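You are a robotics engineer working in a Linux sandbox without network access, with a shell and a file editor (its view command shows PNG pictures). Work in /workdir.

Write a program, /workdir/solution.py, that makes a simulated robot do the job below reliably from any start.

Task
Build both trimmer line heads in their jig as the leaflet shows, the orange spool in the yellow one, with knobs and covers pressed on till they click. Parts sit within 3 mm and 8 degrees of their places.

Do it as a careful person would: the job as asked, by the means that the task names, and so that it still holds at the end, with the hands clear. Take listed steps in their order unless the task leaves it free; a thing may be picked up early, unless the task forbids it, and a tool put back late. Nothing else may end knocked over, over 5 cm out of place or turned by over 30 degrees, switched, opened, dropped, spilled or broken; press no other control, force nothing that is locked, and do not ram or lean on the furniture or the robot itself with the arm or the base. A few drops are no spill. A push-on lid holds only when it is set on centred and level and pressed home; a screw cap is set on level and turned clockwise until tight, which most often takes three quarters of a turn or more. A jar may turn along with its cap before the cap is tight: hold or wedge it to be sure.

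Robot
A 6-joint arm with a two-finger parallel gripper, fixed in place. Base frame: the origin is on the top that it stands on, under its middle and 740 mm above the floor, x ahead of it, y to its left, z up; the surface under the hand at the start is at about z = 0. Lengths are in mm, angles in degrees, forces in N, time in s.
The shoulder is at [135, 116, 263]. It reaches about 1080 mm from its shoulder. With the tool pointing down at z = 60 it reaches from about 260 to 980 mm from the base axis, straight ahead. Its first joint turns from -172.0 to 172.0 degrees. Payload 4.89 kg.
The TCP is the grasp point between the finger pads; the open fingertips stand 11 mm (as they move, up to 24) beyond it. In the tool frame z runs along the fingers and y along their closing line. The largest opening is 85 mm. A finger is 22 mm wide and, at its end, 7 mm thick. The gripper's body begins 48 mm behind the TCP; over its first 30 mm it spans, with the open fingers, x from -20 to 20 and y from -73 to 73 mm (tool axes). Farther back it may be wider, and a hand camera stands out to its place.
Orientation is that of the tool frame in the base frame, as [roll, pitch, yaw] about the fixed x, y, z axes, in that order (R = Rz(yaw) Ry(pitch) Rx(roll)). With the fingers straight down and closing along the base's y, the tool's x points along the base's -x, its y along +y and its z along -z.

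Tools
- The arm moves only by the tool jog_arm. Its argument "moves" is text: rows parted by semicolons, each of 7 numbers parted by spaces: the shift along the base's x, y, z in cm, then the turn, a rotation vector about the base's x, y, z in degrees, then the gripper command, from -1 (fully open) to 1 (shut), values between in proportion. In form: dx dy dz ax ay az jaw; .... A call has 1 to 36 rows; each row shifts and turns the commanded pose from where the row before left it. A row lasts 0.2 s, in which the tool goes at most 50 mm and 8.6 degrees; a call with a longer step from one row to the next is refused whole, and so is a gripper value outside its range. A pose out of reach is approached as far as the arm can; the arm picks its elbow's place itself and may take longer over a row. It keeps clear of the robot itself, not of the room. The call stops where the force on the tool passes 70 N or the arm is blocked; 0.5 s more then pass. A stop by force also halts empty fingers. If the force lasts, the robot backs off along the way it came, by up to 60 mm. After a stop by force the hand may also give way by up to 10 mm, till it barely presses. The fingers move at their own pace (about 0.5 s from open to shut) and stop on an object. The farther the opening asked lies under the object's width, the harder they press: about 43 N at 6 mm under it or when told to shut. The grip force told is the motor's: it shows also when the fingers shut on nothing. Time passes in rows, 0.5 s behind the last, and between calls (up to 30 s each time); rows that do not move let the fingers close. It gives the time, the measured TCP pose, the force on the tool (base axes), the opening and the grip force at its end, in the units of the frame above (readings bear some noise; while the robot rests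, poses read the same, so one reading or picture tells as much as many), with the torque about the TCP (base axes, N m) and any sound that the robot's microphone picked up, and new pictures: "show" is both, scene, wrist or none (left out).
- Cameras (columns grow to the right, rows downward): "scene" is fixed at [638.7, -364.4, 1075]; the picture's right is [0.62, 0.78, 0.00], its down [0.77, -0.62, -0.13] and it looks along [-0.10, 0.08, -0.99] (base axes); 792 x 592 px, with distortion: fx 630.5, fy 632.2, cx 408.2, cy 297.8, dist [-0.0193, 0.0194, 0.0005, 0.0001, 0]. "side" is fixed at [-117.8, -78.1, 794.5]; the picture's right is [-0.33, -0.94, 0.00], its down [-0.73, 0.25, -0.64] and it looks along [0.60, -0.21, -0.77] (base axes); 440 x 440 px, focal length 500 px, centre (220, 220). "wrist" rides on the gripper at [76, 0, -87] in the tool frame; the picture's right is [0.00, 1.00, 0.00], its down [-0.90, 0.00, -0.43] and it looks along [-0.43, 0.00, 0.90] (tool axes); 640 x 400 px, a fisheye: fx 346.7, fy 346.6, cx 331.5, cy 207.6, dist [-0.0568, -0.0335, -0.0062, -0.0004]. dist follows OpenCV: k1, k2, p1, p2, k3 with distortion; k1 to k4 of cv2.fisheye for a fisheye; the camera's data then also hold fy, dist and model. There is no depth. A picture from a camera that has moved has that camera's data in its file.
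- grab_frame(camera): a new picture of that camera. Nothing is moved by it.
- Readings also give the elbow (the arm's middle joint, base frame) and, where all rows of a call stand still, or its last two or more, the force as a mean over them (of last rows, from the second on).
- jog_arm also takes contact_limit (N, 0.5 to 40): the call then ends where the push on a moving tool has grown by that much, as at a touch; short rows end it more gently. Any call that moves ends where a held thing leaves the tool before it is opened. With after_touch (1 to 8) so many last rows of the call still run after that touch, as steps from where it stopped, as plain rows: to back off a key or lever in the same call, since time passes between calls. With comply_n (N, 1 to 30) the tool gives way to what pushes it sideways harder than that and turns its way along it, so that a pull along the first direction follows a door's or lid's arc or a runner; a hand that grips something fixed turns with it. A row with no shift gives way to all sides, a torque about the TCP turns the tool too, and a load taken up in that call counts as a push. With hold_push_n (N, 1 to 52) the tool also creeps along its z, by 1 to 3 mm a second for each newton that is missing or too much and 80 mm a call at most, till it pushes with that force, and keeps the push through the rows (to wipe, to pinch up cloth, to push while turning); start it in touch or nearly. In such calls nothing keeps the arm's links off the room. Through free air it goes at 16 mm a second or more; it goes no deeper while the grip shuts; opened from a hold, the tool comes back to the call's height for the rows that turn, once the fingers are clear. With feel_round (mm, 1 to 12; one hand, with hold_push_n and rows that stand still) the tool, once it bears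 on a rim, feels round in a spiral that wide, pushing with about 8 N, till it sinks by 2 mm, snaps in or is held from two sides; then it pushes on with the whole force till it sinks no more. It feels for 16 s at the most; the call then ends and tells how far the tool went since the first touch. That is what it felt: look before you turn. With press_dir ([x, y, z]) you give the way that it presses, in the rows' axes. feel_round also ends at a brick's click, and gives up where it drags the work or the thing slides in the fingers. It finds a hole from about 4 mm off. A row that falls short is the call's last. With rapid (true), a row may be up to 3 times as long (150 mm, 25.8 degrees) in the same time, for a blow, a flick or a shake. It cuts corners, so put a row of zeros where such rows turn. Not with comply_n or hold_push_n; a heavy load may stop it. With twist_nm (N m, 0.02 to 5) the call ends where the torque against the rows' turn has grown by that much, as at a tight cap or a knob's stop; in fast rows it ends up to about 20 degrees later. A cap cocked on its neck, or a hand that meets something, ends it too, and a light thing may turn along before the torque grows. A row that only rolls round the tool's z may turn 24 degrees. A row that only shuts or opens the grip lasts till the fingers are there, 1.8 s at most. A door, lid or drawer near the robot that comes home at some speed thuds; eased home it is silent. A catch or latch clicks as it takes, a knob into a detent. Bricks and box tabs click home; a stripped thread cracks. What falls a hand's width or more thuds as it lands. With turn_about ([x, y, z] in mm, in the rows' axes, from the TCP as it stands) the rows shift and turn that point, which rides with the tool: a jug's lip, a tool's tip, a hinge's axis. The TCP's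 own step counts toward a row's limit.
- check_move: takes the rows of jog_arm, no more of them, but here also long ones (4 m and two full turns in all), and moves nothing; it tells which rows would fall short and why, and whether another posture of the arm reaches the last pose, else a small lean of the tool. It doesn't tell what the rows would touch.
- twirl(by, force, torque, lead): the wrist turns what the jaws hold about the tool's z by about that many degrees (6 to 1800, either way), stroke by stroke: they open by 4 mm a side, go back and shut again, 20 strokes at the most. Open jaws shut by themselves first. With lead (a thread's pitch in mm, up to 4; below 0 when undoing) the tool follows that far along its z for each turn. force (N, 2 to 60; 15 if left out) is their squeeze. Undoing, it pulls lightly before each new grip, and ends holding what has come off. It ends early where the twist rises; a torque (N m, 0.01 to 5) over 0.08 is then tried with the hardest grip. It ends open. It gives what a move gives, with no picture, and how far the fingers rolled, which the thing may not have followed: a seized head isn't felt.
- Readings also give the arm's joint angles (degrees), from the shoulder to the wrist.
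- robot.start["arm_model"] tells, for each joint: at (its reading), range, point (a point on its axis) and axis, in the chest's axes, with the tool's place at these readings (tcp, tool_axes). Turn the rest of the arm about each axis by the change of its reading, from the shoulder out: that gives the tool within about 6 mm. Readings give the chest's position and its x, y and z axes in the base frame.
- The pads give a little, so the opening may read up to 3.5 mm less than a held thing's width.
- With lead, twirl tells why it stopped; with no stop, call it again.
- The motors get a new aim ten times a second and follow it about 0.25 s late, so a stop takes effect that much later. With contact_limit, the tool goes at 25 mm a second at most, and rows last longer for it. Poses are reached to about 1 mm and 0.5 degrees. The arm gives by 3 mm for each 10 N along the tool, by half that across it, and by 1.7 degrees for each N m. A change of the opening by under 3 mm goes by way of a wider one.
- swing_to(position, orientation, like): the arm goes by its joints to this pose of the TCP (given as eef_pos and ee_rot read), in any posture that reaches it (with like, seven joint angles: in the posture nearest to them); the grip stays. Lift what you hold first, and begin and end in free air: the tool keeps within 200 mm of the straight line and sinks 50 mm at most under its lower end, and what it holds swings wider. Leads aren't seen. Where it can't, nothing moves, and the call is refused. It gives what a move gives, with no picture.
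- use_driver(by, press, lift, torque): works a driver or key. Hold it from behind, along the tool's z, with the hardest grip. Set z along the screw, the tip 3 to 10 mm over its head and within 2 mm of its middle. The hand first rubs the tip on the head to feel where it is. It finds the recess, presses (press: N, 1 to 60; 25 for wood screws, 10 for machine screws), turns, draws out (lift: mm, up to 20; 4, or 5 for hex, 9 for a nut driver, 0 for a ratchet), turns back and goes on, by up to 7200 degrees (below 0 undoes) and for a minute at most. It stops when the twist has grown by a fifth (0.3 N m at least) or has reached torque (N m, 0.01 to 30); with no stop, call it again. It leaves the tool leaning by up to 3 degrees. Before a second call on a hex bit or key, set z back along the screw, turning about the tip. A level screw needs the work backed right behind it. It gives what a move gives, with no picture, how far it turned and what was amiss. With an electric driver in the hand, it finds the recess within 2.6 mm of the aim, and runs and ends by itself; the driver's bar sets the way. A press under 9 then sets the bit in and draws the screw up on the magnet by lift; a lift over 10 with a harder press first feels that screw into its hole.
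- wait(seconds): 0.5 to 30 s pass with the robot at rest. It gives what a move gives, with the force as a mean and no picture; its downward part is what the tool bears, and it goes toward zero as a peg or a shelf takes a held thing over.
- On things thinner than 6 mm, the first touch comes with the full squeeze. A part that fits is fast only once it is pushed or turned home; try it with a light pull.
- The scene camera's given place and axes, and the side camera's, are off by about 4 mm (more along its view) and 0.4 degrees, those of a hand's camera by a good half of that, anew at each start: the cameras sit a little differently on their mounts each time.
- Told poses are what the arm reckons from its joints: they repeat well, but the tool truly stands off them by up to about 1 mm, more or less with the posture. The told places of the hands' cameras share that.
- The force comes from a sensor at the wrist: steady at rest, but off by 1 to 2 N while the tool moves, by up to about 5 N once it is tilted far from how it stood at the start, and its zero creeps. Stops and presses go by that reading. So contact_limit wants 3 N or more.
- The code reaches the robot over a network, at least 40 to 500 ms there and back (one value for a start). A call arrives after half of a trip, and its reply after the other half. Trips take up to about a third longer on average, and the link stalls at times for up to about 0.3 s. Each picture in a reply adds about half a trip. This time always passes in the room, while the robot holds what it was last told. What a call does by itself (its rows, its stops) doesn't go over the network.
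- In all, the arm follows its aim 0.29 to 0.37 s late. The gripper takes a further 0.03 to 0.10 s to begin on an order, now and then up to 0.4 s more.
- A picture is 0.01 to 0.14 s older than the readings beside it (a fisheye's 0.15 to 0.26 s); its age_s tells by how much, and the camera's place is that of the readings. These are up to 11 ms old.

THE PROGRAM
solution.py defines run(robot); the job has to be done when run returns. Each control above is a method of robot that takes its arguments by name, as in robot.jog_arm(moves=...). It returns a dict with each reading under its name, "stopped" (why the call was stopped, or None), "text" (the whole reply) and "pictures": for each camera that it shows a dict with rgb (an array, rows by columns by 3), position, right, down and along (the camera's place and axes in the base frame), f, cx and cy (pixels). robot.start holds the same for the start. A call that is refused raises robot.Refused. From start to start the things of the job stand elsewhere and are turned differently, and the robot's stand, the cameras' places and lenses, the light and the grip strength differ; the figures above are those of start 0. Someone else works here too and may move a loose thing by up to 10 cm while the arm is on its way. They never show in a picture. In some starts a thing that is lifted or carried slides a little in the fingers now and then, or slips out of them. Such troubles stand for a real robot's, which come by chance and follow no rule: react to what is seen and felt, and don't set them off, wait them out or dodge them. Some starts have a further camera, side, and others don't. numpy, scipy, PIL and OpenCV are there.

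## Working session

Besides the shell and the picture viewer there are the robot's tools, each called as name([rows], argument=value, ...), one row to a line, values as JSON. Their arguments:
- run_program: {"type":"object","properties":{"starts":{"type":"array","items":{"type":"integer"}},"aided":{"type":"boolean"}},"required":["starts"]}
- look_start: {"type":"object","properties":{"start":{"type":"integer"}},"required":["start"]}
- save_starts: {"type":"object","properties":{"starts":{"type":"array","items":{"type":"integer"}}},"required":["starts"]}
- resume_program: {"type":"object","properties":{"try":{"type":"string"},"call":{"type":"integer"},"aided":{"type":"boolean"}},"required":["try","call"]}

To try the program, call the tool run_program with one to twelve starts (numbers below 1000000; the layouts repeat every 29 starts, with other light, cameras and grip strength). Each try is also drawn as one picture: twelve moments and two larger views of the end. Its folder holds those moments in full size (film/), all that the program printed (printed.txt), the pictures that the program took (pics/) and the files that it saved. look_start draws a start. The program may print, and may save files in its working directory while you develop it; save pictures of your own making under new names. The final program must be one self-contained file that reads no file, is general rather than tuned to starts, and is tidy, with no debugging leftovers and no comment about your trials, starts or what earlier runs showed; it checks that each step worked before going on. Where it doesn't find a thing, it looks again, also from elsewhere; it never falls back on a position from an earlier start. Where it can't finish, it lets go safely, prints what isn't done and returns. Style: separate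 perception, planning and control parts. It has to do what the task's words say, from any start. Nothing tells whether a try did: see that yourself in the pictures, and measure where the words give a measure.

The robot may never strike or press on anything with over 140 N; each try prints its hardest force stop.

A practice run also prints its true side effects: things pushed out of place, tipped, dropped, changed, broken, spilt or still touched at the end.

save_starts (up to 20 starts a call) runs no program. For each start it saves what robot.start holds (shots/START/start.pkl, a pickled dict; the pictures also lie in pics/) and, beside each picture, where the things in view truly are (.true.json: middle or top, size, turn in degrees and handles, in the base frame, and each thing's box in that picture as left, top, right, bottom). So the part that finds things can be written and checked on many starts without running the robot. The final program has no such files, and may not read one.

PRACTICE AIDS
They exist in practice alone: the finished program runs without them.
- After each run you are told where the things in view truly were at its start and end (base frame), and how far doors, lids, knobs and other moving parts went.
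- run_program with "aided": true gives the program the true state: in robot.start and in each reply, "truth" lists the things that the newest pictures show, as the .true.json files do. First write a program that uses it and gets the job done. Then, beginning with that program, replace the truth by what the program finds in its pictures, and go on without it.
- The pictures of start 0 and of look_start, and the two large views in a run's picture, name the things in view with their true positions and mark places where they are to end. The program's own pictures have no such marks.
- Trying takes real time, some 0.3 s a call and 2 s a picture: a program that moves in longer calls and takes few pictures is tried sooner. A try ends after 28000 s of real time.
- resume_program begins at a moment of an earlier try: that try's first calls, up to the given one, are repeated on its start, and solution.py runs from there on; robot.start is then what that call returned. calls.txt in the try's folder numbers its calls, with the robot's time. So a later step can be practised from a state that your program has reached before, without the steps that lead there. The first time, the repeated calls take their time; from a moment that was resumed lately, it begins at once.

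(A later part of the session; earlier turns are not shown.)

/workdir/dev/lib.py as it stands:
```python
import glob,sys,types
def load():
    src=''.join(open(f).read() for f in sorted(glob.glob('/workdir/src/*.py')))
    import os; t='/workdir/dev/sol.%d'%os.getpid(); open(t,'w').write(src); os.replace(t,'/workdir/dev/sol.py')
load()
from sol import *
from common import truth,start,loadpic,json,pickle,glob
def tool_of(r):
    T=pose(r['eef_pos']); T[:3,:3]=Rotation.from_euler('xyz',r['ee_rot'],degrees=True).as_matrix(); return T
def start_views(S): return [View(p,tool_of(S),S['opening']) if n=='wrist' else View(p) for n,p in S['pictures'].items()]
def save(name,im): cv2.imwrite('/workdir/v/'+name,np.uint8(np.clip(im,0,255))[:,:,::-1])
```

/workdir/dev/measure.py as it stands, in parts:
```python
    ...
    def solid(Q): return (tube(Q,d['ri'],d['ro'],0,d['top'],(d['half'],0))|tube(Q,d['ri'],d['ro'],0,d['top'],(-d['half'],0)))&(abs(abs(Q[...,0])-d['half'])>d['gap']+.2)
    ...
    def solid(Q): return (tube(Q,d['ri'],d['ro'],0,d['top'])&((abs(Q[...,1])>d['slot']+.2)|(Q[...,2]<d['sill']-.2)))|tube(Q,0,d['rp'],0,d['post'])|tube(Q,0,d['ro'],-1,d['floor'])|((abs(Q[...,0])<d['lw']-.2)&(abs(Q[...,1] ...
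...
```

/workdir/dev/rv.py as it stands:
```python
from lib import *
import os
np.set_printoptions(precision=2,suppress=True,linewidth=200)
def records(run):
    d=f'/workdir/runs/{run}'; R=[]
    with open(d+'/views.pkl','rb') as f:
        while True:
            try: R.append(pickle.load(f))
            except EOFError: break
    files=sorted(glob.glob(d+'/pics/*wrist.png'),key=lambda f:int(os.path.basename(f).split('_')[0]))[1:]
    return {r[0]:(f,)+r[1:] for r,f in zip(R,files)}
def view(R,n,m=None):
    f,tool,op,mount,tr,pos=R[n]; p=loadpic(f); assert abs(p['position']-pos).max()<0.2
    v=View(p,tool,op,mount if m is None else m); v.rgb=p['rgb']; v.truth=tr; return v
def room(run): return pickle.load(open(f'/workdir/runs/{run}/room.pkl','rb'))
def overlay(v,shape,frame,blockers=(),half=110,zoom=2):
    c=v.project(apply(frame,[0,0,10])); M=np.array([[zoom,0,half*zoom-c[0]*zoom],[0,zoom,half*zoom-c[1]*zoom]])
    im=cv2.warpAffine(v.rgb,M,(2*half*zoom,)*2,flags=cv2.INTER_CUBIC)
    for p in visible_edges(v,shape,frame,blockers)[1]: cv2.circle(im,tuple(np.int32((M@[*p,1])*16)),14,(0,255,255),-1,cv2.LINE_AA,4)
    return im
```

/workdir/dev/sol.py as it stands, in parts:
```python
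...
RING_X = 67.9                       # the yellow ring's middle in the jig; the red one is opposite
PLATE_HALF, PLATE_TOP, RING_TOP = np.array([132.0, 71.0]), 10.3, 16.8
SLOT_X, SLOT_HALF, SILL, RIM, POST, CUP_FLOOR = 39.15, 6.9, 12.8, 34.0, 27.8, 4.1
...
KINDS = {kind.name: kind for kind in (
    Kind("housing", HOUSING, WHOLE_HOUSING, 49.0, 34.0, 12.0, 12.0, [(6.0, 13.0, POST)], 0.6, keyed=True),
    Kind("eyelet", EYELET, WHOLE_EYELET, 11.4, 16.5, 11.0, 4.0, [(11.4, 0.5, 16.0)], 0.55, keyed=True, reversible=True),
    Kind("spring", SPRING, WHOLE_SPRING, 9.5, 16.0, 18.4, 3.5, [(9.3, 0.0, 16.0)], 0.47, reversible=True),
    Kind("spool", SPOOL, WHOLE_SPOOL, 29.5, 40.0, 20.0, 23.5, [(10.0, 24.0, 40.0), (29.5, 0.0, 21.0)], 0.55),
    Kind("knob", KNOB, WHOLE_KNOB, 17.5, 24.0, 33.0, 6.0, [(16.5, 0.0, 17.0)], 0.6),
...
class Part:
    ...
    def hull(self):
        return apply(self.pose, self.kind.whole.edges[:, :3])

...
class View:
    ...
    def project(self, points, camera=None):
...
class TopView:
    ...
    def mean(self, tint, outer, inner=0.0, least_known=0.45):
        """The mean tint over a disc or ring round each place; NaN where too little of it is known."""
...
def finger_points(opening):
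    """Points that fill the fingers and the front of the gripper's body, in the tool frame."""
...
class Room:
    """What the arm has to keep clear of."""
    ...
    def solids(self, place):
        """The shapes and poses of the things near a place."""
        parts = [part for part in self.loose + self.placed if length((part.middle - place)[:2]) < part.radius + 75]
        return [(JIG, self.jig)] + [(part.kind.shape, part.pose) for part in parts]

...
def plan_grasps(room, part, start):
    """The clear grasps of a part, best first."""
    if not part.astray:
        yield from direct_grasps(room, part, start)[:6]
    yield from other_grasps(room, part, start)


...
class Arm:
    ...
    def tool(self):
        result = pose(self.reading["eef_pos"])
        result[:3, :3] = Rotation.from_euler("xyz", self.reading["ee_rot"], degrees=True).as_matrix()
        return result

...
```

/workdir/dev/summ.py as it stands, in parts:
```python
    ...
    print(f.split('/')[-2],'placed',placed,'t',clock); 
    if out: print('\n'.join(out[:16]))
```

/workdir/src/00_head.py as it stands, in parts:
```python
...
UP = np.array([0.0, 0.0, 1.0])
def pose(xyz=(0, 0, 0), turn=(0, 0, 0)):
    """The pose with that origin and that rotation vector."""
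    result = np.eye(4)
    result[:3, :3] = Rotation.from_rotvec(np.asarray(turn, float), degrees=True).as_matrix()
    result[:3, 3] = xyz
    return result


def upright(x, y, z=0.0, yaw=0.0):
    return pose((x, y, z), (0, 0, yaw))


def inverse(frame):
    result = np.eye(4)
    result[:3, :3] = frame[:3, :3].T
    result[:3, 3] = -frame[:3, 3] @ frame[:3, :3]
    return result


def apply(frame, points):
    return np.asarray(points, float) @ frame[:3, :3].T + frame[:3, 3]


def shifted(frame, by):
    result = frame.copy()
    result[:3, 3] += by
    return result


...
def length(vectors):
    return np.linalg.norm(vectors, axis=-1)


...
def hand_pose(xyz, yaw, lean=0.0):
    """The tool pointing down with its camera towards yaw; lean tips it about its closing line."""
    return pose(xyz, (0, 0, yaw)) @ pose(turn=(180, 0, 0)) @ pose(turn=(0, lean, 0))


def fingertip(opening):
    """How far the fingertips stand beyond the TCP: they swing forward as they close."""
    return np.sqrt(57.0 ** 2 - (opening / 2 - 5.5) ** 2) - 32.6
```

run_program(starts=[22,23,24,25,26,27,28,3], aided=true)

```text
start 22: the program ran to its end; ended at 937 s after 549 calls; force stops 0; side effects: none; picture: runs/018_start22/film.png
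truly, at the start (base frame, mm): line eyelet middle [667.0, -434.0, 8.0], turned 57.0 degrees; line eyelet middle [602.0, -172.0, 8.0], turned 64.0 degrees; yellow housing middle [738.0, -129.0, 17.0], turned 47.0 degrees; coil spring middle [728.0, -223.0, 8.0], turned 115.0 degrees; orange line spool middle [854.0, -295.0, 20.0], turned 38.0 degrees; line eyelet middle [320.0, -329.0, 8.0], turned -83.0 degrees; line eyelet middle [280.0, -349.0, 8.0], turned -20.0 degrees; red housing middle [291.0, -214.0, 17.0], turned -8.0 degrees; coil spring middle [176.0, -458.0, 8.0], turned -92.0 degrees; green line spool middle [513.0, -108.0, 20.0], turned 11.0 degrees; bump knob middle [752.0, -442.0, 12.0], turned -35.0 degrees; yellow cover middle [930.0, -465.0, 10.0], turned -56.0 degrees; bump knob middle [363.0, -411.0, 12.0], turned 9.0 degrees; red cover middle [573.0, -433.0, 10.0], turned 99.0 degrees; line head leaflet middle [550.0, -604.0, 133.0], turned -180.0 degrees
truly, at the end (base frame, mm): line eyelet middle [579.0, -300.0, 31.0], turned 1.0 degrees; line eyelet middle [657.0, -300.0, 31.0], turned 0.0 degrees; yellow housing middle [618.0, -300.0, 27.0], turned 0.0 degrees; coil spring middle [618.0, -300.0, 22.0], turned 71.0 degrees; orange line spool middle [618.0, -301.0, 38.0], turned -9.0 degrees; line eyelet middle [521.0, -300.0, 31.0], turned 0.0 degrees; line eyelet middle [443.0, -299.0, 31.0], turned -1.0 degrees; red housing middle [482.0, -300.0, 27.0], turned 0.0 degrees; green line spool middle [483.0, -300.0, 38.0], turned -31.0 degrees; bump knob middle [618.0, -301.0, 56.0], turned 13.0 degrees; yellow cover middle [618.0, -300.0, 49.0], turned -62.0 degrees; bump knob middle [483.0, -300.0, 56.0], turned -38.0 degrees; red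 cover middle [482.0, -300.0, 49.0], turned 50.0 degrees; line head leaflet middle [550.0, -604.0, 133.0], turned -180.0 degrees
Trying again with the yellow housing of the yellow head: the yellow housing has slipped out.
Trying again with the yellow housing of the yellow head: the yellow housing has slipped out.
Trying again with the yellow housing of the yellow head: the yellow housing has slipped out.
Trying again with the eyelet of the red head: the eyelet has slipped out.
Trying again with the spring of the red head: the spring has slipped out.
Trying again with the knob of the yellow head: the knob does not sit in the fingers as it did.
Both heads are built.

start 23: the program ran to its end; ended at 691 s after 432 calls; force stops 0; side effects: none; picture: runs/018_start23/film.png
truly, at the start (base frame, mm): line eyelet middle [480.0, -140.0, 8.0], turned 97.0 degrees; line eyelet middle [834.0, -201.0, 8.0], turned 69.0 degrees; yellow housing middle [792.0, -116.0, 17.0], turned -117.0 degrees; coil spring middle [663.0, -76.0, 8.0], turned 132.0 degrees; orange line spool middle [882.0, -446.0, 20.0], turned 158.0 degrees; line eyelet middle [307.0, -325.0, 8.0], turned 64.0 degrees; line eyelet middle [175.0, -278.0, 8.0], turned 173.0 degrees; red housing middle [292.0, -129.0, 17.0], turned 138.0 degrees; coil spring middle [285.0, -231.0, 8.0], turned -150.0 degrees; green line spool middle [454.0, -76.0, 20.0], turned 1.0 degrees; bump knob middle [515.0, -405.0, 12.0], turned 20.0 degrees; yellow cover middle [782.0, -279.0, 10.0], turned 169.0 degrees; bump knob middle [272.0, -470.0, 12.0], turned -123.0 degrees; red cover middle [398.0, -381.0, 10.0], turned 156.0 degrees
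truly, at the end (base frame, mm): line eyelet middle [522.0, -250.0, 31.0], turned 180.0 degrees; line eyelet middle [657.0, -250.0, 31.0], turned 0.0 degrees; yellow housing middle [618.0, -250.0, 27.0], turned -180.0 degrees; coil spring middle [618.0, -250.0, 22.0], turned 86.0 degrees; orange line spool middle [618.0, -250.0, 38.0], turned 158.0 degrees; line eyelet middle [579.0, -251.0, 31.0], turned 0.0 degrees; line eyelet middle [443.0, -250.0, 31.0], turned -180.0 degrees; red housing middle [482.0, -250.0, 27.0], turned 180.0 degrees; coil spring middle [482.0, -250.0, 22.0], turned -91.0 degrees; green line spool middle [482.0, -250.0, 38.0], turned -37.0 degrees; bump knob middle [618.0, -250.0, 56.0], turned -26.0 degrees; yellow cover middle [618.0, -250.0, 49.0], turned 123.0 degrees; bump knob middle [482.0, -250.0, 56.0], turned -122.0 degrees; red cover middle [482.0, -250.0, 49.0], turned 108.0 degrees; line head leaflet middle [545.0, -565.0, 133.0], turned 178.0 degrees
Trying again with the eyelet of the yellow head: the eyelet has slipped out.
Trying again with the orange spool of the yellow head: the orange spool has slipped out.
Both heads are built.

start 24: the program ran to its end; ended at 1024 s after 566 calls; force stops 0; side effects: none; picture: runs/018_start24/film.png
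truly, at the start (base frame, mm): line eyelet middle [716.0, -278.0, 8.0], turned -90.0 degrees; line eyelet middle [861.0, -413.0, 8.0], turned 59.0 degrees; yellow housing middle [868.0, -296.0, 17.0], turned -178.0 degrees; coil spring middle [821.0, -157.0, 8.0], turned -15.0 degrees; orange line spool middle [824.0, -592.0, 20.0], turned 167.0 degrees; line eyelet middle [184.0, -344.0, 8.0], turned -130.0 degrees; line eyelet middle [251.0, -211.0, 8.0], turned -59.0 degrees; red housing middle [585.0, -141.0, 17.0], turned -17.0 degrees; coil spring middle [422.0, -175.0, 8.0], turned 90.0 degrees; green line spool middle [236.0, -558.0, 20.0], turned -76.0 degrees; bump knob middle [767.0, -42.0, 12.0], turned 18.0 degrees; yellow cover middle [638.0, -449.0, 10.0], turned -1.0 degrees; bump knob middle [489.0, -127.0, 12.0], turned 103.0 degrees; red cover middle [459.0, -436.0, 10.0], turned -76.0 degrees; line head leaflet middle [531.0, -618.0, 133.0], turned 179.0 degrees
truly, at the end (base frame, mm): line eyelet middle [658.0, -301.0, 31.0], turned 1.0 degrees; line eyelet middle [522.0, -300.0, 31.0], turned 0.0 degrees; yellow housing middle [619.0, -300.0, 27.0], turned 180.0 degrees; coil spring middle [619.0, -300.0, 22.0], turned -60.0 degrees; orange line spool middle [619.0, -300.0, 38.0], turned 50.0 degrees; line eyelet middle [444.0, -300.0, 31.0], turned 0.0 degrees; line eyelet middle [580.0, -300.0, 31.0], turned 0.0 degrees; red housing middle [483.0, -300.0, 27.0], turned 0.0 degrees; coil spring middle [483.0, -300.0, 22.0], turned 38.0 degrees; green line spool middle [483.0, -300.0, 38.0], turned -90.0 degrees; bump knob middle [483.0, -300.0, 56.0], turned 14.0 degrees; yellow cover middle [619.0, -300.0, 49.0], turned 35.0 degrees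; bump knob middle [619.0, -300.0, 56.0], turned 53.0 degrees; red cover middle [483.0, -300.0, 49.0], turned -122.0 degrees; line head leaflet middle [531.0, -618.0, 133.0], turned 179.0 degrees
Trying again with the yellow housing of the yellow head: the yellow housing has slipped out.
Trying again with the eyelet of the yellow head: the eyelet has slipped out.
Trying again with the eyelet of the red head: the eyelet has slipped out.
Trying again with the spring of the red head: the spring has slipped out.
Trying again with the yellow cover of the yellow head: the yellow cover has slipped out.
Both heads are built.

start 25: the program ran to its end; ended at 676 s after 427 calls; force stops 0; side effects: none; picture: runs/018_start25/film.png
truly, at the start (base frame, mm): line eyelet middle [437.0, 16.0, 8.0], turned 142.0 degrees; line eyelet middle [371.0, -139.0, 8.0], turned 150.0 degrees; yellow housing middle [153.0, -399.0, 17.0], turned -62.0 degrees; coil spring middle [492.0, -337.0, 8.0], turned -96.0 degrees; orange line spool middle [201.0, -135.0, 20.0], turned -173.0 degrees; line eyelet middle [262.0, -715.0, 8.0], turned -35.0 degrees; line eyelet middle [413.0, -637.0, 8.0], turned 76.0 degrees; red housing middle [127.0, -631.0, 17.0], turned -28.0 degrees; coil spring middle [263.0, -768.0, 8.0], turned -66.0 degrees; green line spool middle [464.0, -547.0, 20.0], turned -98.0 degrees; bump knob middle [172.0, -224.0, 12.0], turned 154.0 degrees; yellow cover middle [475.0, -77.0, 10.0], turned -96.0 degrees; bump knob middle [358.0, -581.0, 12.0], turned -122.0 degrees; red cover middle [429.0, -434.0, 10.0], turned 32.0 degrees; line head leaflet middle [626.0, -422.0, 133.0], turned -89.0 degrees
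truly, at the end (base frame, mm): line eyelet middle [300.0, -458.0, 31.0], turned 90.0 degrees; yellow housing middle [300.0, -282.0, 27.0], turned -90.0 degrees; coil spring middle [300.0, -282.0, 22.0], turned -7.0 degrees; orange line spool middle [301.0, -282.0, 38.0], turned 158.0 degrees; line eyelet middle [300.0, -379.0, 31.0], turned -90.0 degrees; line eyelet middle [301.0, -321.0, 31.0], turned 90.0 degrees; red housing middle [300.0, -418.0, 27.0], turned -90.0 degrees; coil spring middle [300.0, -419.0, 22.0], turned -3.0 degrees; green line spool middle [300.0, -418.0, 38.0], turned -50.0 degrees; bump knob middle [300.0, -418.0, 56.0], turned -116.0 degrees; yellow cover middle [300.0, -282.0, 49.0], turned -54.0 degrees; bump knob middle [301.0, -282.0, 56.0], turned -121.0 degrees; red cover middle [300.0, -418.0, 49.0], turned 10.0 degrees; line head leaflet middle [626.0, -422.0, 133.0], turned -89.0 degrees
Trying again with the spring of the red head: the spring has slipped out.
Trying again with the knob of the yellow head: the knob has moved.
Trying again with the red cover of the red head: the red cover has slipped out.
Both heads are built.

start 26: the program ran to its end; ended at 900 s after 482 calls; force stops 0; side effects: none; picture: runs/018_start26/film.png
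truly, at the start (base frame, mm): line eyelet middle [724.0, -146.0, 8.0], turned -22.0 degrees; line eyelet middle [821.0, -328.0, 8.0], turned 85.0 degrees; yellow housing middle [778.0, -251.0, 17.0], turned 174.0 degrees; coil spring middle [833.0, -124.0, 8.0], turned 144.0 degrees; orange line spool middle [761.0, -387.0, 20.0], turned 168.0 degrees; line eyelet middle [361.0, -352.0, 8.0], turned -57.0 degrees; line eyelet middle [361.0, -425.0, 8.0], turned -20.0 degrees; red housing middle [327.0, -83.0, 17.0], turned -108.0 degrees; coil spring middle [320.0, -234.0, 8.0], turned 4.0 degrees; green line spool middle [543.0, -142.0, 20.0], turned -7.0 degrees; bump knob middle [962.0, -329.0, 12.0], turned 31.0 degrees; yellow cover middle [601.0, -436.0, 10.0], turned -91.0 degrees; bump knob middle [246.0, -444.0, 12.0], turned 91.0 degrees; red cover middle [452.0, -442.0, 10.0], turned -170.0 degrees; line head leaflet middle [512.0, -620.0, 133.0], turned -178.0 degrees
truly, at the end (base frame, mm): line eyelet middle [443.0, -300.0, 31.0], turned 0.0 degrees; line eyelet middle [658.0, -300.0, 31.0], turned 0.0 degrees; yellow housing middle [619.0, -300.0, 27.0], turned 180.0 degrees; coil spring middle [482.0, -300.0, 22.0], turned -90.0 degrees; orange line spool middle [619.0, -300.0, 38.0], turned 126.0 degrees; line eyelet middle [579.0, -300.0, 31.0], turned 0.0 degrees; line eyelet middle [521.0, -300.0, 31.0], turned -1.0 degrees; red housing middle [482.0, -300.0, 27.0], turned 180.0 degrees; coil spring middle [618.0, -300.0, 22.0], turned -38.0 degrees; green line spool middle [482.0, -300.0, 38.0], turned 72.0 degrees; bump knob middle [619.0, -300.0, 56.0], turned -57.0 degrees; yellow cover middle [619.0, -300.0, 49.0], turned -8.0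 degrees; bump knob middle [482.0, -300.0, 56.0], turned 86.0 degrees; red cover middle [482.0, -300.0, 49.0], turned 145.0 degrees; line head leaflet middle [512.0, -620.0, 133.0], turned -178.0 degrees
Trying again with the spring of the red head: the spring has slipped out.
Trying again with the spring of the red head: the spring has slipped out.
Trying again with the knob of the yellow head: the knob has slipped out.
Both heads are built.

start 27: the program ran to its end; ended at 951 s after 522 calls; force stops 0; side effects: none; picture: runs/018_start27/film.png
truly, at the start (base frame, mm): line eyelet middle [963.0, -187.0, 8.0], turned 168.0 degrees; line eyelet middle [852.0, -301.0, 8.0], turned 65.0 degrees; yellow housing middle [839.0, -526.0, 17.0], turned -5.0 degrees; coil spring middle [861.0, -220.0, 8.0], turned 79.0 degrees; orange line spool middle [780.0, -339.0, 20.0], turned 124.0 degrees; line eyelet middle [238.0, -324.0, 8.0], turned -146.0 degrees; line eyelet middle [368.0, -139.0, 8.0], turned 152.0 degrees; red housing middle [261.0, -123.0, 17.0], turned 178.0 degrees; coil spring middle [208.0, -384.0, 8.0], turned -3.0 degrees; green line spool middle [377.0, -278.0, 20.0], turned 78.0 degrees; bump knob middle [747.0, -96.0, 12.0], turned -25.0 degrees; yellow cover middle [651.0, -428.0, 10.0], turned -19.0 degrees; bump knob middle [154.0, -308.0, 12.0], turned -150.0 degrees; red cover middle [428.0, -440.0, 10.0], turned 173.0 degrees; line head leaflet middle [495.0, -619.0, 133.0], turned 179.0 degrees
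truly, at the end (base frame, mm): line eyelet middle [522.0, -300.0, 31.0], turned 179.0 degrees; line eyelet middle [658.0, -300.0, 31.0], turned -1.0 degrees; yellow housing middle [619.0, -300.0, 27.0], turned 0.0 degrees; coil spring middle [619.0, -300.0, 22.0], turned 78.0 degrees; orange line spool middle [619.0, -301.0, 38.0], turned 82.0 degrees; line eyelet middle [443.0, -299.0, 31.0], turned -1.0 degrees; line eyelet middle [579.0, -300.0, 31.0], turned 180.0 degrees; red housing middle [482.0, -300.0, 27.0], turned 179.0 degrees; green line spool middle [482.0, -300.0, 38.0], turned 68.0 degrees; bump knob middle [619.0, -301.0, 56.0], turned 37.0 degrees; yellow cover middle [619.0, -300.0, 49.0], turned 62.0 degrees; bump knob middle [482.0, -300.0, 56.0], turned 149.0 degrees; red cover middle [482.0, -300.0, 49.0], turned 129.0 degrees; line head leaflet middle [495.0, -619.0, 133.0], turned 179.0 degrees
Trying again with the eyelet of the yellow head: the eyelet has slipped out.
Trying again with the eyelet of the red head: the eyelet has moved.
Trying again with the eyelet of the red head: the eyelet has slipped out.
Trying again with the knob of the yellow head: the knob has slipped out.
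Trying again with the knob of the yellow head: the knob has slipped out.
Both heads are built.

start 28: the program ran to its end; ended at 930 s after 501 calls; force stops 0; side effects: none; picture: runs/018_start28/film.png
truly, at the start (base frame, mm): line eyelet middle [693.0, -470.0, 8.0], turned -66.0 degrees; line eyelet middle [759.0, -594.0, 8.0], turned 26.0 degrees; yellow housing middle [688.0, -204.0, 17.0], turned -127.0 degrees; coil spring middle [504.0, -387.0, 8.0], turned -151.0 degrees; orange line spool middle [913.0, -306.0, 20.0], turned 98.0 degrees; line eyelet middle [322.0, -386.0, 8.0], turned -88.0 degrees; line eyelet middle [270.0, -408.0, 8.0], turned 133.0 degrees; red housing middle [505.0, -129.0, 17.0], turned 67.0 degrees; coil spring middle [238.0, -178.0, 8.0], turned -19.0 degrees; green line spool middle [292.0, -299.0, 20.0], turned -142.0 degrees; bump knob middle [755.0, -436.0, 12.0], turned -86.0 degrees; yellow cover middle [595.0, -451.0, 10.0], turned -180.0 degrees; bump knob middle [368.0, -208.0, 12.0], turned -160.0 degrees; red cover middle [401.0, -454.0, 10.0], turned 174.0 degrees
truly, at the end (base frame, mm): line eyelet middle [608.0, -300.0, 31.0], turned 0.0 degrees; line eyelet middle [392.0, -300.0, 31.0], turned 0.0 degrees; yellow housing middle [569.0, -300.0, 27.0], turned 180.0 degrees; coil spring middle [552.0, -276.0, 22.0], turned -81.0 degrees; orange line spool middle [913.0, -306.0, 20.0], turned 98.0 degrees; line eyelet middle [530.0, -299.0, 31.0], turned 0.0 degrees; line eyelet middle [471.0, -300.0, 31.0], turned 180.0 degrees; red housing middle [432.0, -300.0, 27.0], turned 0.0 degrees; coil spring middle [568.0, -299.0, 22.0], turned 90.0 degrees; green line spool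 middle [292.0, -299.0, 20.0], turned -142.0 degrees; bump knob middle [755.0, -436.0, 12.0], turned -86.0 degrees; yellow cover middle [595.0, -451.0, 10.0], turned -180.0 degrees; bump knob middle [368.0, -208.0, 12.0], turned -160.0 degrees; red cover middle [401.0, -454.0, 10.0], turned 174.0 degrees; line head leaflet middle [486.0, -620.0, 133.0], turned -179.0 degrees
Trying again with the spring of the yellow head: the spring has slipped out.
Trying again with the spring of the yellow head: the spring is out of the hand's reach.
Trying again with the spring of the yellow head: the spring is out of the hand's reach.
Trying again with the spring of the yellow head: the spring is out of the hand's reach.
Trying again with the spring of the yellow head: the spring is out of the hand's reach.
Trying again with the spring of the yellow head: the spring has slipped out.
Trying again with the spring of the yellow head: the spring has slipped out.
Trying again with the spring of the yellow head: it does not go into its seat.
Trying again with the spring of the yellow head: the spring has slipped out.
Stopped: the spring was not found.
Not done: spring of the yellow head; spring of the red head; orange spool of the yellow head; green spool of the red head; knob of the yellow head; knob of the red head; yellow cover of the yellow head; red cover of the red head.

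start 3: the program ran to its end; ended at 825 s after 562 calls; force stops 0; side effects: none; picture: runs/018_start3/film.png
truly, at the start (base frame, mm): line eyelet middle [642.0, -182.0, 8.0], turned 14.0 degrees; line eyelet middle [558.0, -187.0, 8.0], turned -13.0 degrees; yellow housing middle [758.0, -56.0, 17.0], turned -67.0 degrees; coil spring middle [822.0, -321.0, 8.0], turned 6.0 degrees; orange line spool middle [915.0, -240.0, 20.0], turned 31.0 degrees; line eyelet middle [249.0, -191.0, 8.0], turned 39.0 degrees; line eyelet middle [156.0, -338.0, 8.0], turned -166.0 degrees; red housing middle [355.0, -284.0, 17.0], turned -144.0 degrees; coil spring middle [218.0, -301.0, 8.0], turned 2.0 degrees; green line spool middle [466.0, -144.0, 20.0], turned 57.0 degrees; bump knob middle [901.0, -472.0, 12.0], turned 39.0 degrees; yellow cover middle [762.0, -418.0, 10.0], turned 24.0 degrees; bump knob middle [262.0, -473.0, 12.0], turned -102.0 degrees; red cover middle [422.0, -438.0, 10.0], turned -156.0 degrees
truly, at the end (base frame, mm): line eyelet middle [657.0, -300.0, 31.0], turned 0.0 degrees; line eyelet middle [579.0, -300.0, 31.0], turned 0.0 degrees; yellow housing middle [618.0, -300.0, 27.0], turned 0.0 degrees; coil spring middle [483.0, -300.0, 22.0], turned 96.0 degrees; orange line spool middle [619.0, -300.0, 38.0], turned 18.0 degrees; line eyelet middle [443.0, -300.0, 31.0], turned 0.0 degrees; line eyelet middle [522.0, -301.0, 31.0], turned 0.0 degrees; red housing middle [483.0, -300.0, 27.0], turned 180.0 degrees; coil spring middle [619.0, -300.0, 22.0], turned 1.0 degrees; green line spool middle [483.0, -301.0, 38.0], turned 12.0 degrees; bump knob middle [619.0, -300.0, 56.0], turned -37.0 degrees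; yellow cover middle [618.0, -300.0, 49.0], turned -23.0 degrees; bump knob middle [483.0, -301.0, 56.0], turned -103.0 degrees; red cover middle [483.0, -300.0, 49.0], turned 158.0 degrees; line head leaflet middle [547.0, -628.0, 133.0], turned -179.0 degrees
Trying again with the red housing of the red head: the red housing has slipped out.
Trying again with the red housing of the red head: the red housing has slipped out.
Trying again with the red housing of the red head: the red housing does not sit in the fingers as it did.
Trying again with the red housing of the red head: the red housing has slipped out.
Trying again with the red housing of the red head: it does not go into its seat.
Both heads are built.
```

```bash
cd /workdir; sed -i 's/out\[:16\]/out[:40]/' dev/summ.py; python3 dev/summ.py 018 | cut -c1-260; grep -h "^PLACED spring" runs/018_start2[27]/log.txt | cut -c1-200;  grep -h "^PLACED eyelet" runs/018_start25/log.txt | cut -c1-200
```

```text
018_start22 placed 13 t 937.00
  72.90 p13 yellow housing yellow: TRUTH injected yellow housing at [ 635. -276.   85.] row 7 10
  74.10 p13 yellow housing yellow: TROUBLE the yellow housing has slipped out
  87.70 p17 yellow housing yellow: FOUND yellow housing (True, array([ 691.6, -198.4,   26.5]), 12) [('yellow housing', [691.0, -198.0, 27.0], 33.0, 12, [0.0, 54.0])]
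  135.50 p20 yellow housing yellow: TRUTH injected yellow housing at [ 668. -216.   86.] row 4 9
  136.70 p20 yellow housing yellow: TROUBLE the yellow housing has slipped out
  156.10 p25 yellow housing yellow: FOUND yellow housing (False, array([ 706.2, -151.7,   17. ]), 0) [('yellow housing', [706.0, -152.0, 17.0], 29.0, 0, [0.0, 34.0])]
  184.20 p28 yellow housing yellow: TRUTH injected yellow housing at [ 635. -270.   86.] row 5 8
  185.40 p28 yellow housing yellow: TROUBLE the yellow housing has slipped out
  198.90 p32 yellow housing yellow: FOUND yellow housing (True, array([ 658.2, -212.6,   25.5]), 11) [('yellow housing', [658.0, -212.0, 26.0], 26.0, 11, [-1.0, 54.0])]
  281.00 p44 red housing red: FOUND red housing (False, array([ 290.6, -213.6,   17. ]), 0) [('red housing', [291.0, -214.0, 17.0], -8.0, 0, [0.0, 34.0])]
  325.60 p51 red housing red: 2 checks, off [ 0.32 -0.17] score 0.59 [([482.0, -300.0, 27.0], 0.0, 0)]
  410.30 p68 eyelet red: TRUTH injected eyelet at [ 522. -301.   76.] row 2 3
  411.40 p68 eyelet red: TROUBLE the eyelet has slipped out
  425.10 p72 eyelet red: FOUND eyelet (True, array([ 521.4, -300.1,   31.1]), 0) [('line eyelet', [521.0, -300.0, 31.0], 0.0, 0, [23.0, 40.0])]
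  530.80 p92 spring red: FOUND spring (False, array([ 175.9, -458.5,    8. ]), 0) [('coil spring', [176.0, -458.0, 8.0], -92.0, 0, [0.0, 16.0])]
  557.60 p96 spring red: TRUTH injected spring at [ 482. -300.   69.] row 1 3
  558.70 p96 spring red: TROUBLE the spring has slipped out
  574.10 p100 spring red: FOUND spring (True, array([ 482.4, -300.6,   21.6]), 7) [('red housing', [482.0, -300.0, 27.0], 0.0, 0, [10.0, 44.0]), ('coil spring', [483.0, -300.0, 22.0], -145.0, 0, [14.0, 30.0])]
  711.10 p122 knob yellow: TROUBLE the knob does not sit in the fingers as it did
  752.00 p127 knob yellow: 2 checks, off [ 0.52 -0.56] score 0.68 [([618.0, -301.0, 56.0], 13.0, 0)]
  831.60 p143 yellow cover yellow: FOUND yellow cover (False, array([ 929.7, -465.1,    9.5]), 0) [('yellow cover', [930.0, -465.0, 10.0], -56.0, 0, [0.0, 19.0])]
018_start23 placed 14 t 690.40
  166.60 p31 eyelet yellow: TRUTH injected eyelet at [ 692. -240.   83.] row 9 12
  167.70 p31 eyelet yellow: TROUBLE the eyelet has slipped out
  180.70 p35 eyelet yellow: FOUND eyelet (False, array([ 729.3, -230.1,    8.2]), 0) [('line eyelet', [729.0, -230.0, 8.0], 29.0, 0, [0.0, 17.0])]
  329.80 p62 eyelet red: FOUND eyelet (False, array([ 174.5, -277.6,    8.2]), 0) [('line eyelet', [175.0, -278.0, 8.0], 173.0, 0, [0.0, 17.0])]
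  474.20 p85 orange spool yellow: TRUTH injected orange spool at [ 824. -407.  103.] row 2 19
  475.30 p85 orange spool yellow: TROUBLE the orange spool has slipped out
  495.70 p90 orange spool yellow: FOUND orange spool (False, array([ 837.9, -418.1,   20. ]), 0) [('orange line spool', [838.0, -419.0, 20.0], 158.0, 0, [0.0, 40.0])]
018_start24 placed 14 t 1023.60
  90.00 p15 yellow housing yellow: TRUTH injected yellow housing at [ 725. -298.   85.] row 5 10
  91.30 p15 yellow housing yellow: TROUBLE the yellow housing has slipped out
  110.40 p19 yellow housing yellow: FOUND yellow housing (False, array([ 798.8, -296.6,   17. ]), 0) [('yellow housing', [799.0, -297.0, 17.0], -179.0, 0, [0.0, 34.0])]
  195.90 p33 red housing red: 2 checks, off [ 0.19 -0.28] score 0.61 [([483.0, -300.0, 27.0], 0.0, 0)]
  222.60 p37 eyelet yellow: TRUTH injected eyelet at [ 657. -300.   82.] row 13 14
  223.90 p37 eyelet yellow: TROUBLE the eyelet has slipped out
  237.90 p41 eyelet yellow: FOUND eyelet (False, array([ 742.8, -291.6,    8.2]), 0) [('line eyelet', [743.0, -292.0, 8.0], 2.0, 0, [0.0, 17.0])]
  365.10 p59 eyelet red: FOUND eyelet (False, array([ 861.2, -412.6,    8.2]), 0) [('line eyelet', [861.0, -413.0, 8.0], 59.0, 0, [0.0, 17.0])]
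  457.30 p71 eyelet red: FOUND eyelet (False, array([ 183.8, -344.6,    8.2]), 0) [('line eyelet', [184.0, -344.0, 8.0], -130.0, 0, [0.0, 17.0])]
  495.20 p74 eyelet red: TRUTH injected eyelet at [ 430. -302.   83.] row 18 20
  496.40 p74 eyelet red: TROUBLE the eyelet has slipped out
  510.50 p78 eyelet red: FOUND eyelet (False, array([ 392.6, -309.2,    8.3]), 0) [('line eyelet', [393.0, -309.0, 8.0], -27.0, 0, [0.0, 17.0])]
  631.10 p95 spring red: TRUTH injected spring at [ 452. -238.   81.] row 7 15
  632.40 p95 spring red: TROUBLE the spring has slipped out
  648.60 p99 spring red: FOUND spring (False, array([ 439.4, -210. ,    8. ]), 0) [('coil spring', [439.0, -210.0, 8.0], 115.0, 0, [0.0, 16.0])]
  905.80 p137 yellow cover yellow: TRUTH injected yellow cover at [ 620. -300.  101.] row 2 3
  907.10 p137 yellow cover yellow: TROUBLE the yellow cover has slipped out
  922.70 p141 yellow cover yellow: FOUND yellow cover (True, array([ 618.7, -300. ,   50.4]), 0) [('yellow housing', [619.0, -300.0, 27.0], 180.0, 0, [10.0, 44.0]), ('coil spring', [619.0, -300.0, 22.0], -60.0, 0, [14.0, 30.0]), ('orange line spool', [619.0, -
018_start25 placed 14 t 676.10
  299.20 p59 spring red: TRUTH injected spring at [ 292. -488.   82.] row 9 13
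  300.40 p59 spring red: TROUBLE the spring has slipped out
  316.50 p63 spring red: FOUND spring (False, array([ 284.8, -553.1,    8. ]), 0) [('coil spring', [285.0, -553.0, 8.0], -62.0, 0, [0.0, 16.0])]
  445.60 p85 knob yellow: TROUBLE the knob has moved
  600.00 p110 red cover red: TRUTH injected red cover at [ 353. -425.  108.] row 9 15
  601.20 p110 red cover red: TROUBLE the red cover has slipped out
  615.70 p114 red cover red: FOUND red cover (True, array([ 387.4, -425.6,   19.9]), 15) [('red cover', [388.0, -426.0, 20.0], 71.0, 14, [-2.0, 43.0])]
018_start26 placed 14 t 900.20
  96.40 p17 yellow housing yellow: 2 checks, off [ 0.63 -0.25] score 0.56 [([618.0, -300.0, 27.0], 180.0, 0)]
  391.10 p63 spring red: TRUTH injected spring at [ 804. -139.   82.] row 2 15
  392.40 p63 spring red: TROUBLE the spring has slipped out
  412.10 p67 spring red: FOUND None None [('orange line spool', [761.0, -387.0, 20.0], 168.0, 0, [0.0, 40.0])]
  439.80 p71 spring red: FOUND spring (False, array([ 832.5, -123.4,    8. ]), 0) [('coil spring', [833.0, -124.0, 8.0], 144.0, 0, [0.0, 16.0])]
  471.30 p74 spring red: TRUTH injected spring at [ 511. -285.   81.] row 12 15
  472.70 p74 spring red: TROUBLE the spring has slipped out
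  492.70 p78 spring red: FOUND None None [('orange line spool', [761.0, -387.0, 20.0], 168.0, 0, [0.0, 40.0])]
  511.50 p81 spring red: FOUND spring (True, array([ 570.8, -256.9,   18.7]), 3) [('coil spring', [571.0, -257.0, 18.0], -149.0, 0, [10.0, 26.0])]
  693.30 p104 knob yellow: TRUTH injected knob at [ 879. -300.   97.] row 2 11
  694.70 p104 knob yellow: TROUBLE the knob has slipped out
  729.80 p110 knob yellow: FOUND knob (False, array([ 906.3, -297.7,   12. ]), 0) [('bump knob', [907.0, -298.0, 12.0], 33.0, 0, [0.0, 24.0])]
  810.00 p121 knob red: 2 checks, off [0.73 0.04] score 0.63 [([482.0, -300.0, 56.0], 86.0, 0)]
018_start27 placed 14 t 950.50
  133.90 p20 yellow housing yellow: 2 checks, off [ 0.15 -0.38] score 0.55 [([618.0, -300.0, 27.0], 0.0, 0)]
  261.80 p40 eyelet yellow: TRUTH injected eyelet at [ 421. -179.   82.] row 3 10
  263.10 p40 eyelet yellow: TROUBLE the eyelet has slipped out
  281.50 p45 eyelet yellow: FOUND eyelet (False, array([ 378.1, -134.5,    8.2]), 0) [('line eyelet', [378.0, -135.0, 8.0], 158.0, 0, [0.0, 17.0])]
  337.80 p53 eyelet red: TROUBLE the eyelet has moved
  394.30 p58 eyelet red: TRUTH injected eyelet at [ 655. -264.   82.] row 5 10
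  395.60 p58 eyelet red: TROUBLE the eyelet has slipped out
  409.70 p62 eyelet red: FOUND eyelet (False, array([ 744. , -241. ,    8.2]), 0) [('line eyelet', [744.0, -241.0, 8.0], 170.0, 0, [0.0, 17.0])]
  474.20 p72 eyelet red: FOUND eyelet (False, array([ 183. , -256.3,    8.3]), 0) [('line eyelet', [183.0, -257.0, 8.0], -138.0, 0, [0.0, 17.0])]
  724.70 p107 knob yellow: TRUTH injected knob at [ 636. -271.   98.] row 7 9
  726.00 p107 knob yellow: TROUBLE the knob has slipped out
  742.10 p111 knob yellow: FOUND knob (False, array([ 676.1, -197. ,   12. ]), 0) [('bump knob', [677.0, -198.0, 12.0], -49.0, 0, [0.0, 24.0])]
  770.90 p114 knob yellow: TRUTH injected knob at [ 653. -238.   97.] row 5 12
  772.20 p114 knob yellow: TROUBLE the knob has slipped out
  792.40 p119 knob yellow: FOUND knob (False, array([ 607.5, -160.7,   12. ]), 0) [('bump knob', [608.0, -162.0, 12.0], -57.0, 0, [0.0, 24.0])]
018_start28 placed 6 t 929.40
  103.60 p19 yellow housing yellow: 2 checks, off [0.39 0.04] score 0.56 [([569.0, -300.0, 27.0], 180.0, 0)]
  273.10 p52 eyelet red: FOUND eyelet (False, array([ 692.2, -469.5,    8.2]), 0) [('line eyelet', [692.0, -469.0, 8.0], 26.0, 0, [0.0, 17.0])]
  368.70 p63 spring yellow: TRUTH injected spring at [ 569. -300.   81.] row 13 15
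  369.80 p63 spring yellow: TROUBLE the spring has slipped out
  384.10 p67 spring yellow: FOUND spring (True, array([ 555.9, -279.9,   22.1]), 1) [('yellow housing', [569.0, -300.0, 27.0], 180.0, 0, [10.0, 44.0]), ('coil spring', [556.0, -279.0, 22.0], -85.0, 0, [14.0, 30.0]), ('line eyelet', [530.0, -300.0, 31.0], 0.0
  384.10 p67 spring yellow: TROUBLE the spring is out of the hand's reach
  384.10 p67 spring yellow: TROUBLE the spring is out of the hand's reach
  384.10 p67 spring yellow: TROUBLE the spring is out of the hand's reach
  384.10 p67 spring yellow: TROUBLE the spring is out of the hand's reach
  456.50 p72 spring yellow: TRUTH injected spring at [ 471. -265.   81.] row 6 11
  457.60 p72 spring yellow: TROUBLE the spring has slipped out
  471.90 p76 spring yellow: FOUND spring (True, array([ 398.9, -242.3,   19.3]), 2) [('coil spring', [399.0, -242.0, 18.0], -32.0, 0, [10.0, 26.0])]
  510.50 p79 spring yellow: TRUTH injected spring at [ 553. -287.   82.] row 9 12
  511.60 p79 spring yellow: TROUBLE the spring has slipped out
  525.80 p83 spring yellow: FOUND spring (True, array([ 514.7, -255.5,   18.4]), 5) [('coil spring', [515.0, -255.0, 18.0], -72.0, 0, [10.0, 26.0])]
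  627.30 p98 spring yellow: TROUBLE it does not go into its seat
  655.10 p102 spring yellow: TRUTH injected spring at [ 568. -300.   69.] row 2 3
  656.10 p102 spring yellow: TROUBLE the spring has slipped out
  670.60 p106 spring yellow: FOUND spring (True, array([ 552.6, -277. ,   22.3]), 3) [('yellow housing', [569.0, -300.0, 27.0], 180.0, 0, [10.0, 44.0]), ('coil spring', [552.0, -276.0, 22.0], -81.0, 0, [14.0, 30.0]), ('coil spring', [568.0, -299.0, 22.0], 90.
018_start3 placed 14 t 824.50
  99.00 p20 red housing red: TRUTH injected red housing at [ 457. -297.   90.] row 5 8
  100.00 p20 red housing red: TROUBLE the red housing has slipped out
  113.20 p24 red housing red: FOUND red housing (False, array([ 362.3, -286.2,   17. ]), 0) [('red housing', [362.0, -286.0, 17.0], -153.0, 0, [0.0, 34.0])]
  139.60 p27 red housing red: TRUTH injected red housing at [ 482. -300.   90.] row 5 7
  140.60 p27 red housing red: TROUBLE the red housing has slipped out
  153.60 p31 red housing red: FOUND red housing (True, array([ 401.4, -292. ,   26. ]), 14) [('red housing', [401.0, -292.0, 26.0], -168.0, 14, [-3.0, 56.0])]
  205.00 p35 red housing red: TRUTH injected red housing at [ 482. -299.   57.] row 1 3
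  224.70 p40 red housing red: TROUBLE the red housing does not sit in the fingers as it did
  245.30 p43 red housing red: TRUTH injected red housing at [ 423. -300.   90.] row 4 8
  246.30 p43 red housing red: TROUBLE the red housing has slipped out
  259.70 p47 red housing red: FOUND red housing (False, array([ 355.2, -300.8,   17. ]), 0) [('red housing', [355.0, -301.0, 17.0], 179.0, 0, [0.0, 34.0])]
  294.10 p51 red housing red: TRUTH injected red housing at [ 482. -300.   56.] row 1 3
  361.40 p65 red housing red: TROUBLE it does not go into its seat
  756.70 p137 knob red: 2 checks, off [ 1.   -0.19] score 0.61 [([483.0, -301.0, 56.0], -103.0, 0)]
PLACED spring of the yellow head [ 0.27 -0.04 -0.  ] 0.00 [0.52] [] [('coil spring', [618.0, -300.0, 22.0], 71.0, 0, [14.0, 30.0])]
PLACED spring of the red head [-0.02  0.25 -0.  ] -0.00 [0.52] [] [('coil spring', [482.0, -300.0, 22.0], -108.0, 0, [14.0, 30.0])]
PLACED spring of the yellow head [ 0.16  0.22 -0.  ] -0.00 [0.47] [] [('coil spring', [619.0, -300.0, 22.0], 78.0, 0, [14.0, 30.0])]
PLACED spring of the red head [ 0.05  0.35 -0.  ] 0.00 [0.63] [] [('coil spring', [482.0, -300.0, 22.0], -4.0, 0, [14.0, 30.0])]
PLACED eyelet of the yellow head [-0.44  0.22 -0.  ] -0.46 [0.62] [] [('line eyelet', [300.0, -243.0, 31.0], 90.0, 0, [23.0, 40.0])]
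PLACED eyelet of the yellow head [-0.38 -0.26 -0.  ] -1.03 [0.66] [] [('line eyelet', [301.0, -322.0, 31.0], 90.0, 0, [23.0, 40.0])]
PLACED eyelet of the red head [-0.64  0.02  0.  ] 0.55 [0.75] [] [('line eyelet', [301.0, -379.0, 31.0], -90.0, 0, [23.0, 40.0])]
PLACED eyelet of the red head [-0.33  0.06 -0.  ] 0.26 [0.78] [] [('line eyelet', [300.0, -458.0, 31.0], 90.0, 0, [23.0, 40.0])]
```

```bash
cd /workdir/dev && cat > t17.py <<'E'
from rv import *
R=records('018_start28')
ims=[]
for n in (62,2):
    v=view(R,n); print(n,v.opening)
    row=[]
    for x in (11,0):
        y,z=np.meshgrid(np.arange(0,75,0.2),np.arange(-35,35,0.2)[::-1])
        P=apply(v.tool,np.dstack([y*0+x,y,z])); px=np.float32(v.project(P))
        im=cv2.remap(v.rgb,px,None,cv2.INTER_CUBIC); im=np.uint8(255*(im/255.)**0.5)
        for p in finger_points(v.opening):
            if p[1]>0: cv2.circle(im,(int(p[1]/0.2),int((35-p[2])/0.2)),2,(255,0,0),-1)
        row.append(im)
    ims.append(np.hstack(row))
save('a.png',np.vstack(ims))
E
python3 t17.py
```

```text
62 31.2
2 85.0
```

View /workdir/v/a.png

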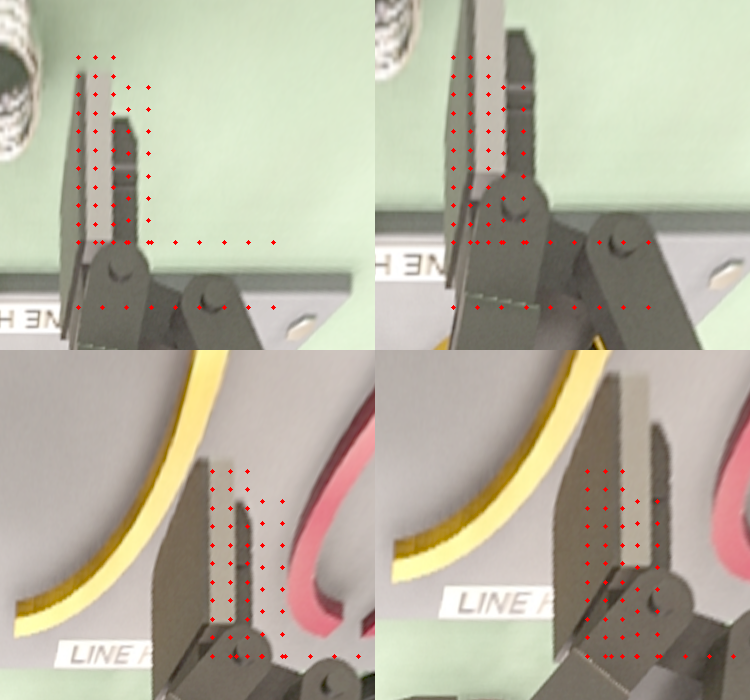

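```bash
cd /workdir/dev && cat > t18.py <<'E'
# coverage of the grasp planner for parts that lie in and round the cups
from rv import *
import time, multiprocessing as mp, sol
sol.note=lambda *a: None
cv2.setNumThreads(1)
jig,leaf,_=room('018_start28')
def scene(eyelets=4):
    R=Room(jig,leaf); H=[jig@upright(x,0,PLATE_TOP) for x in (RING_X,-RING_X)]
    R.placed=[Part(KINDS['housing'],'',h) for h in H]+[Part(KINDS['eyelet'],'',h@upright(x,0,SILL)) for h in H for x in (SLOT_X,-SLOT_X)][:eyelets]
    return R,H
def sample(seed):
    rng=np.random.default_rng(seed); name=('spring','eyelet')[seed%2]; kind=KINDS[name]; where=('cup','cup','plate')[seed//2%3]
    R,H=scene(4 if name=='spring' else 3)
    while True:
        face=[(0,0,0),(90,0,0),(0,90,0)][rng.choice(3,p=(.5,.25,.25) if name=='spring' else (.4,.1,.5))]
        xy=H[rng.integers(2)][:2,3]+rng.uniform(-30,30,2) if where=='cup' else apply(jig,[*rng.uniform(-1,1,2)*(150,90),0])[:2]
        f=upright(*xy,yaw=rng.uniform(0,360))@pose(turn=face)@pose(-kind.height/2*UP); p=Part(kind,'',f,astray=True)
        loc=abs(apply(inverse(jig),p.hull)[:,:2]); on=(loc<PLATE_HALF).all(axis=1)
        if 0<on.mean()<1: continue
        p.pose=shifted(f,((PLATE_TOP+CUP_FLOOR if where=='cup' else PLATE_TOP*on.all())+0.3-p.hull[:,2].min())*UP)
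        r=min(length((p.middle-h[:3,3])[:2]) for h in H)
        if (r<34)!=(where=='cup') or r<12 or r>66: continue
        if not any(s.solid(apply(inverse(w),p.hull)).any() for s,w in R.solids(p.middle)): break
    R.loose=[p]; t0=time.time()
    g=next(plan_grasps(R,p,hand_pose(apply(jig,(0,0,150)),90)),None)
    return name,where,face,round(r),g and (round(np.degrees(np.arcsin(g.tool[2,0]))),round(g.opening-g.most+3,1),(apply(inverse(g.tool),p.middle)-[0,0,fingertip(g.most-3)]).round(0).tolist(),round(g.most-3,1)),round(time.time()-t0)
if __name__=='__main__':
    with mp.Pool(2) as P: res=P.map(sample,range(int(sys.argv[1])),1)
    print('found',sum(r[4] is not None for r in res),'of',len(res),'max time',max(r[5] for r in res))
    for r in sorted(res,key=lambda r:r[:4]):
        if r[4] is None or len(sys.argv)>2: print(*r)
E
time python3 t18.py 72
```

```text
found 60 of 72 max time 3
eyelet cup (0, 90, 0) 23 None 3
eyelet cup (0, 90, 0) 24 None 3
eyelet cup (0, 90, 0) 25 None 3
eyelet cup (0, 90, 0) 26 None 3
eyelet cup (90, 0, 0) 29 None 3
spring cup (0, 0, 0) 24 None 3
spring cup (0, 0, 0) 27 None 3
spring cup (0, 0, 0) 28 None 3
spring cup (0, 0, 0) 29 None 3
spring cup (0, 0, 0) 29 None 3
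spring cup (0, 90, 0) 29 None 3
spring cup (90, 0, 0) 28 None 3
real	1m1.142s
user	1m54.625s
sys	0m4.786s
```

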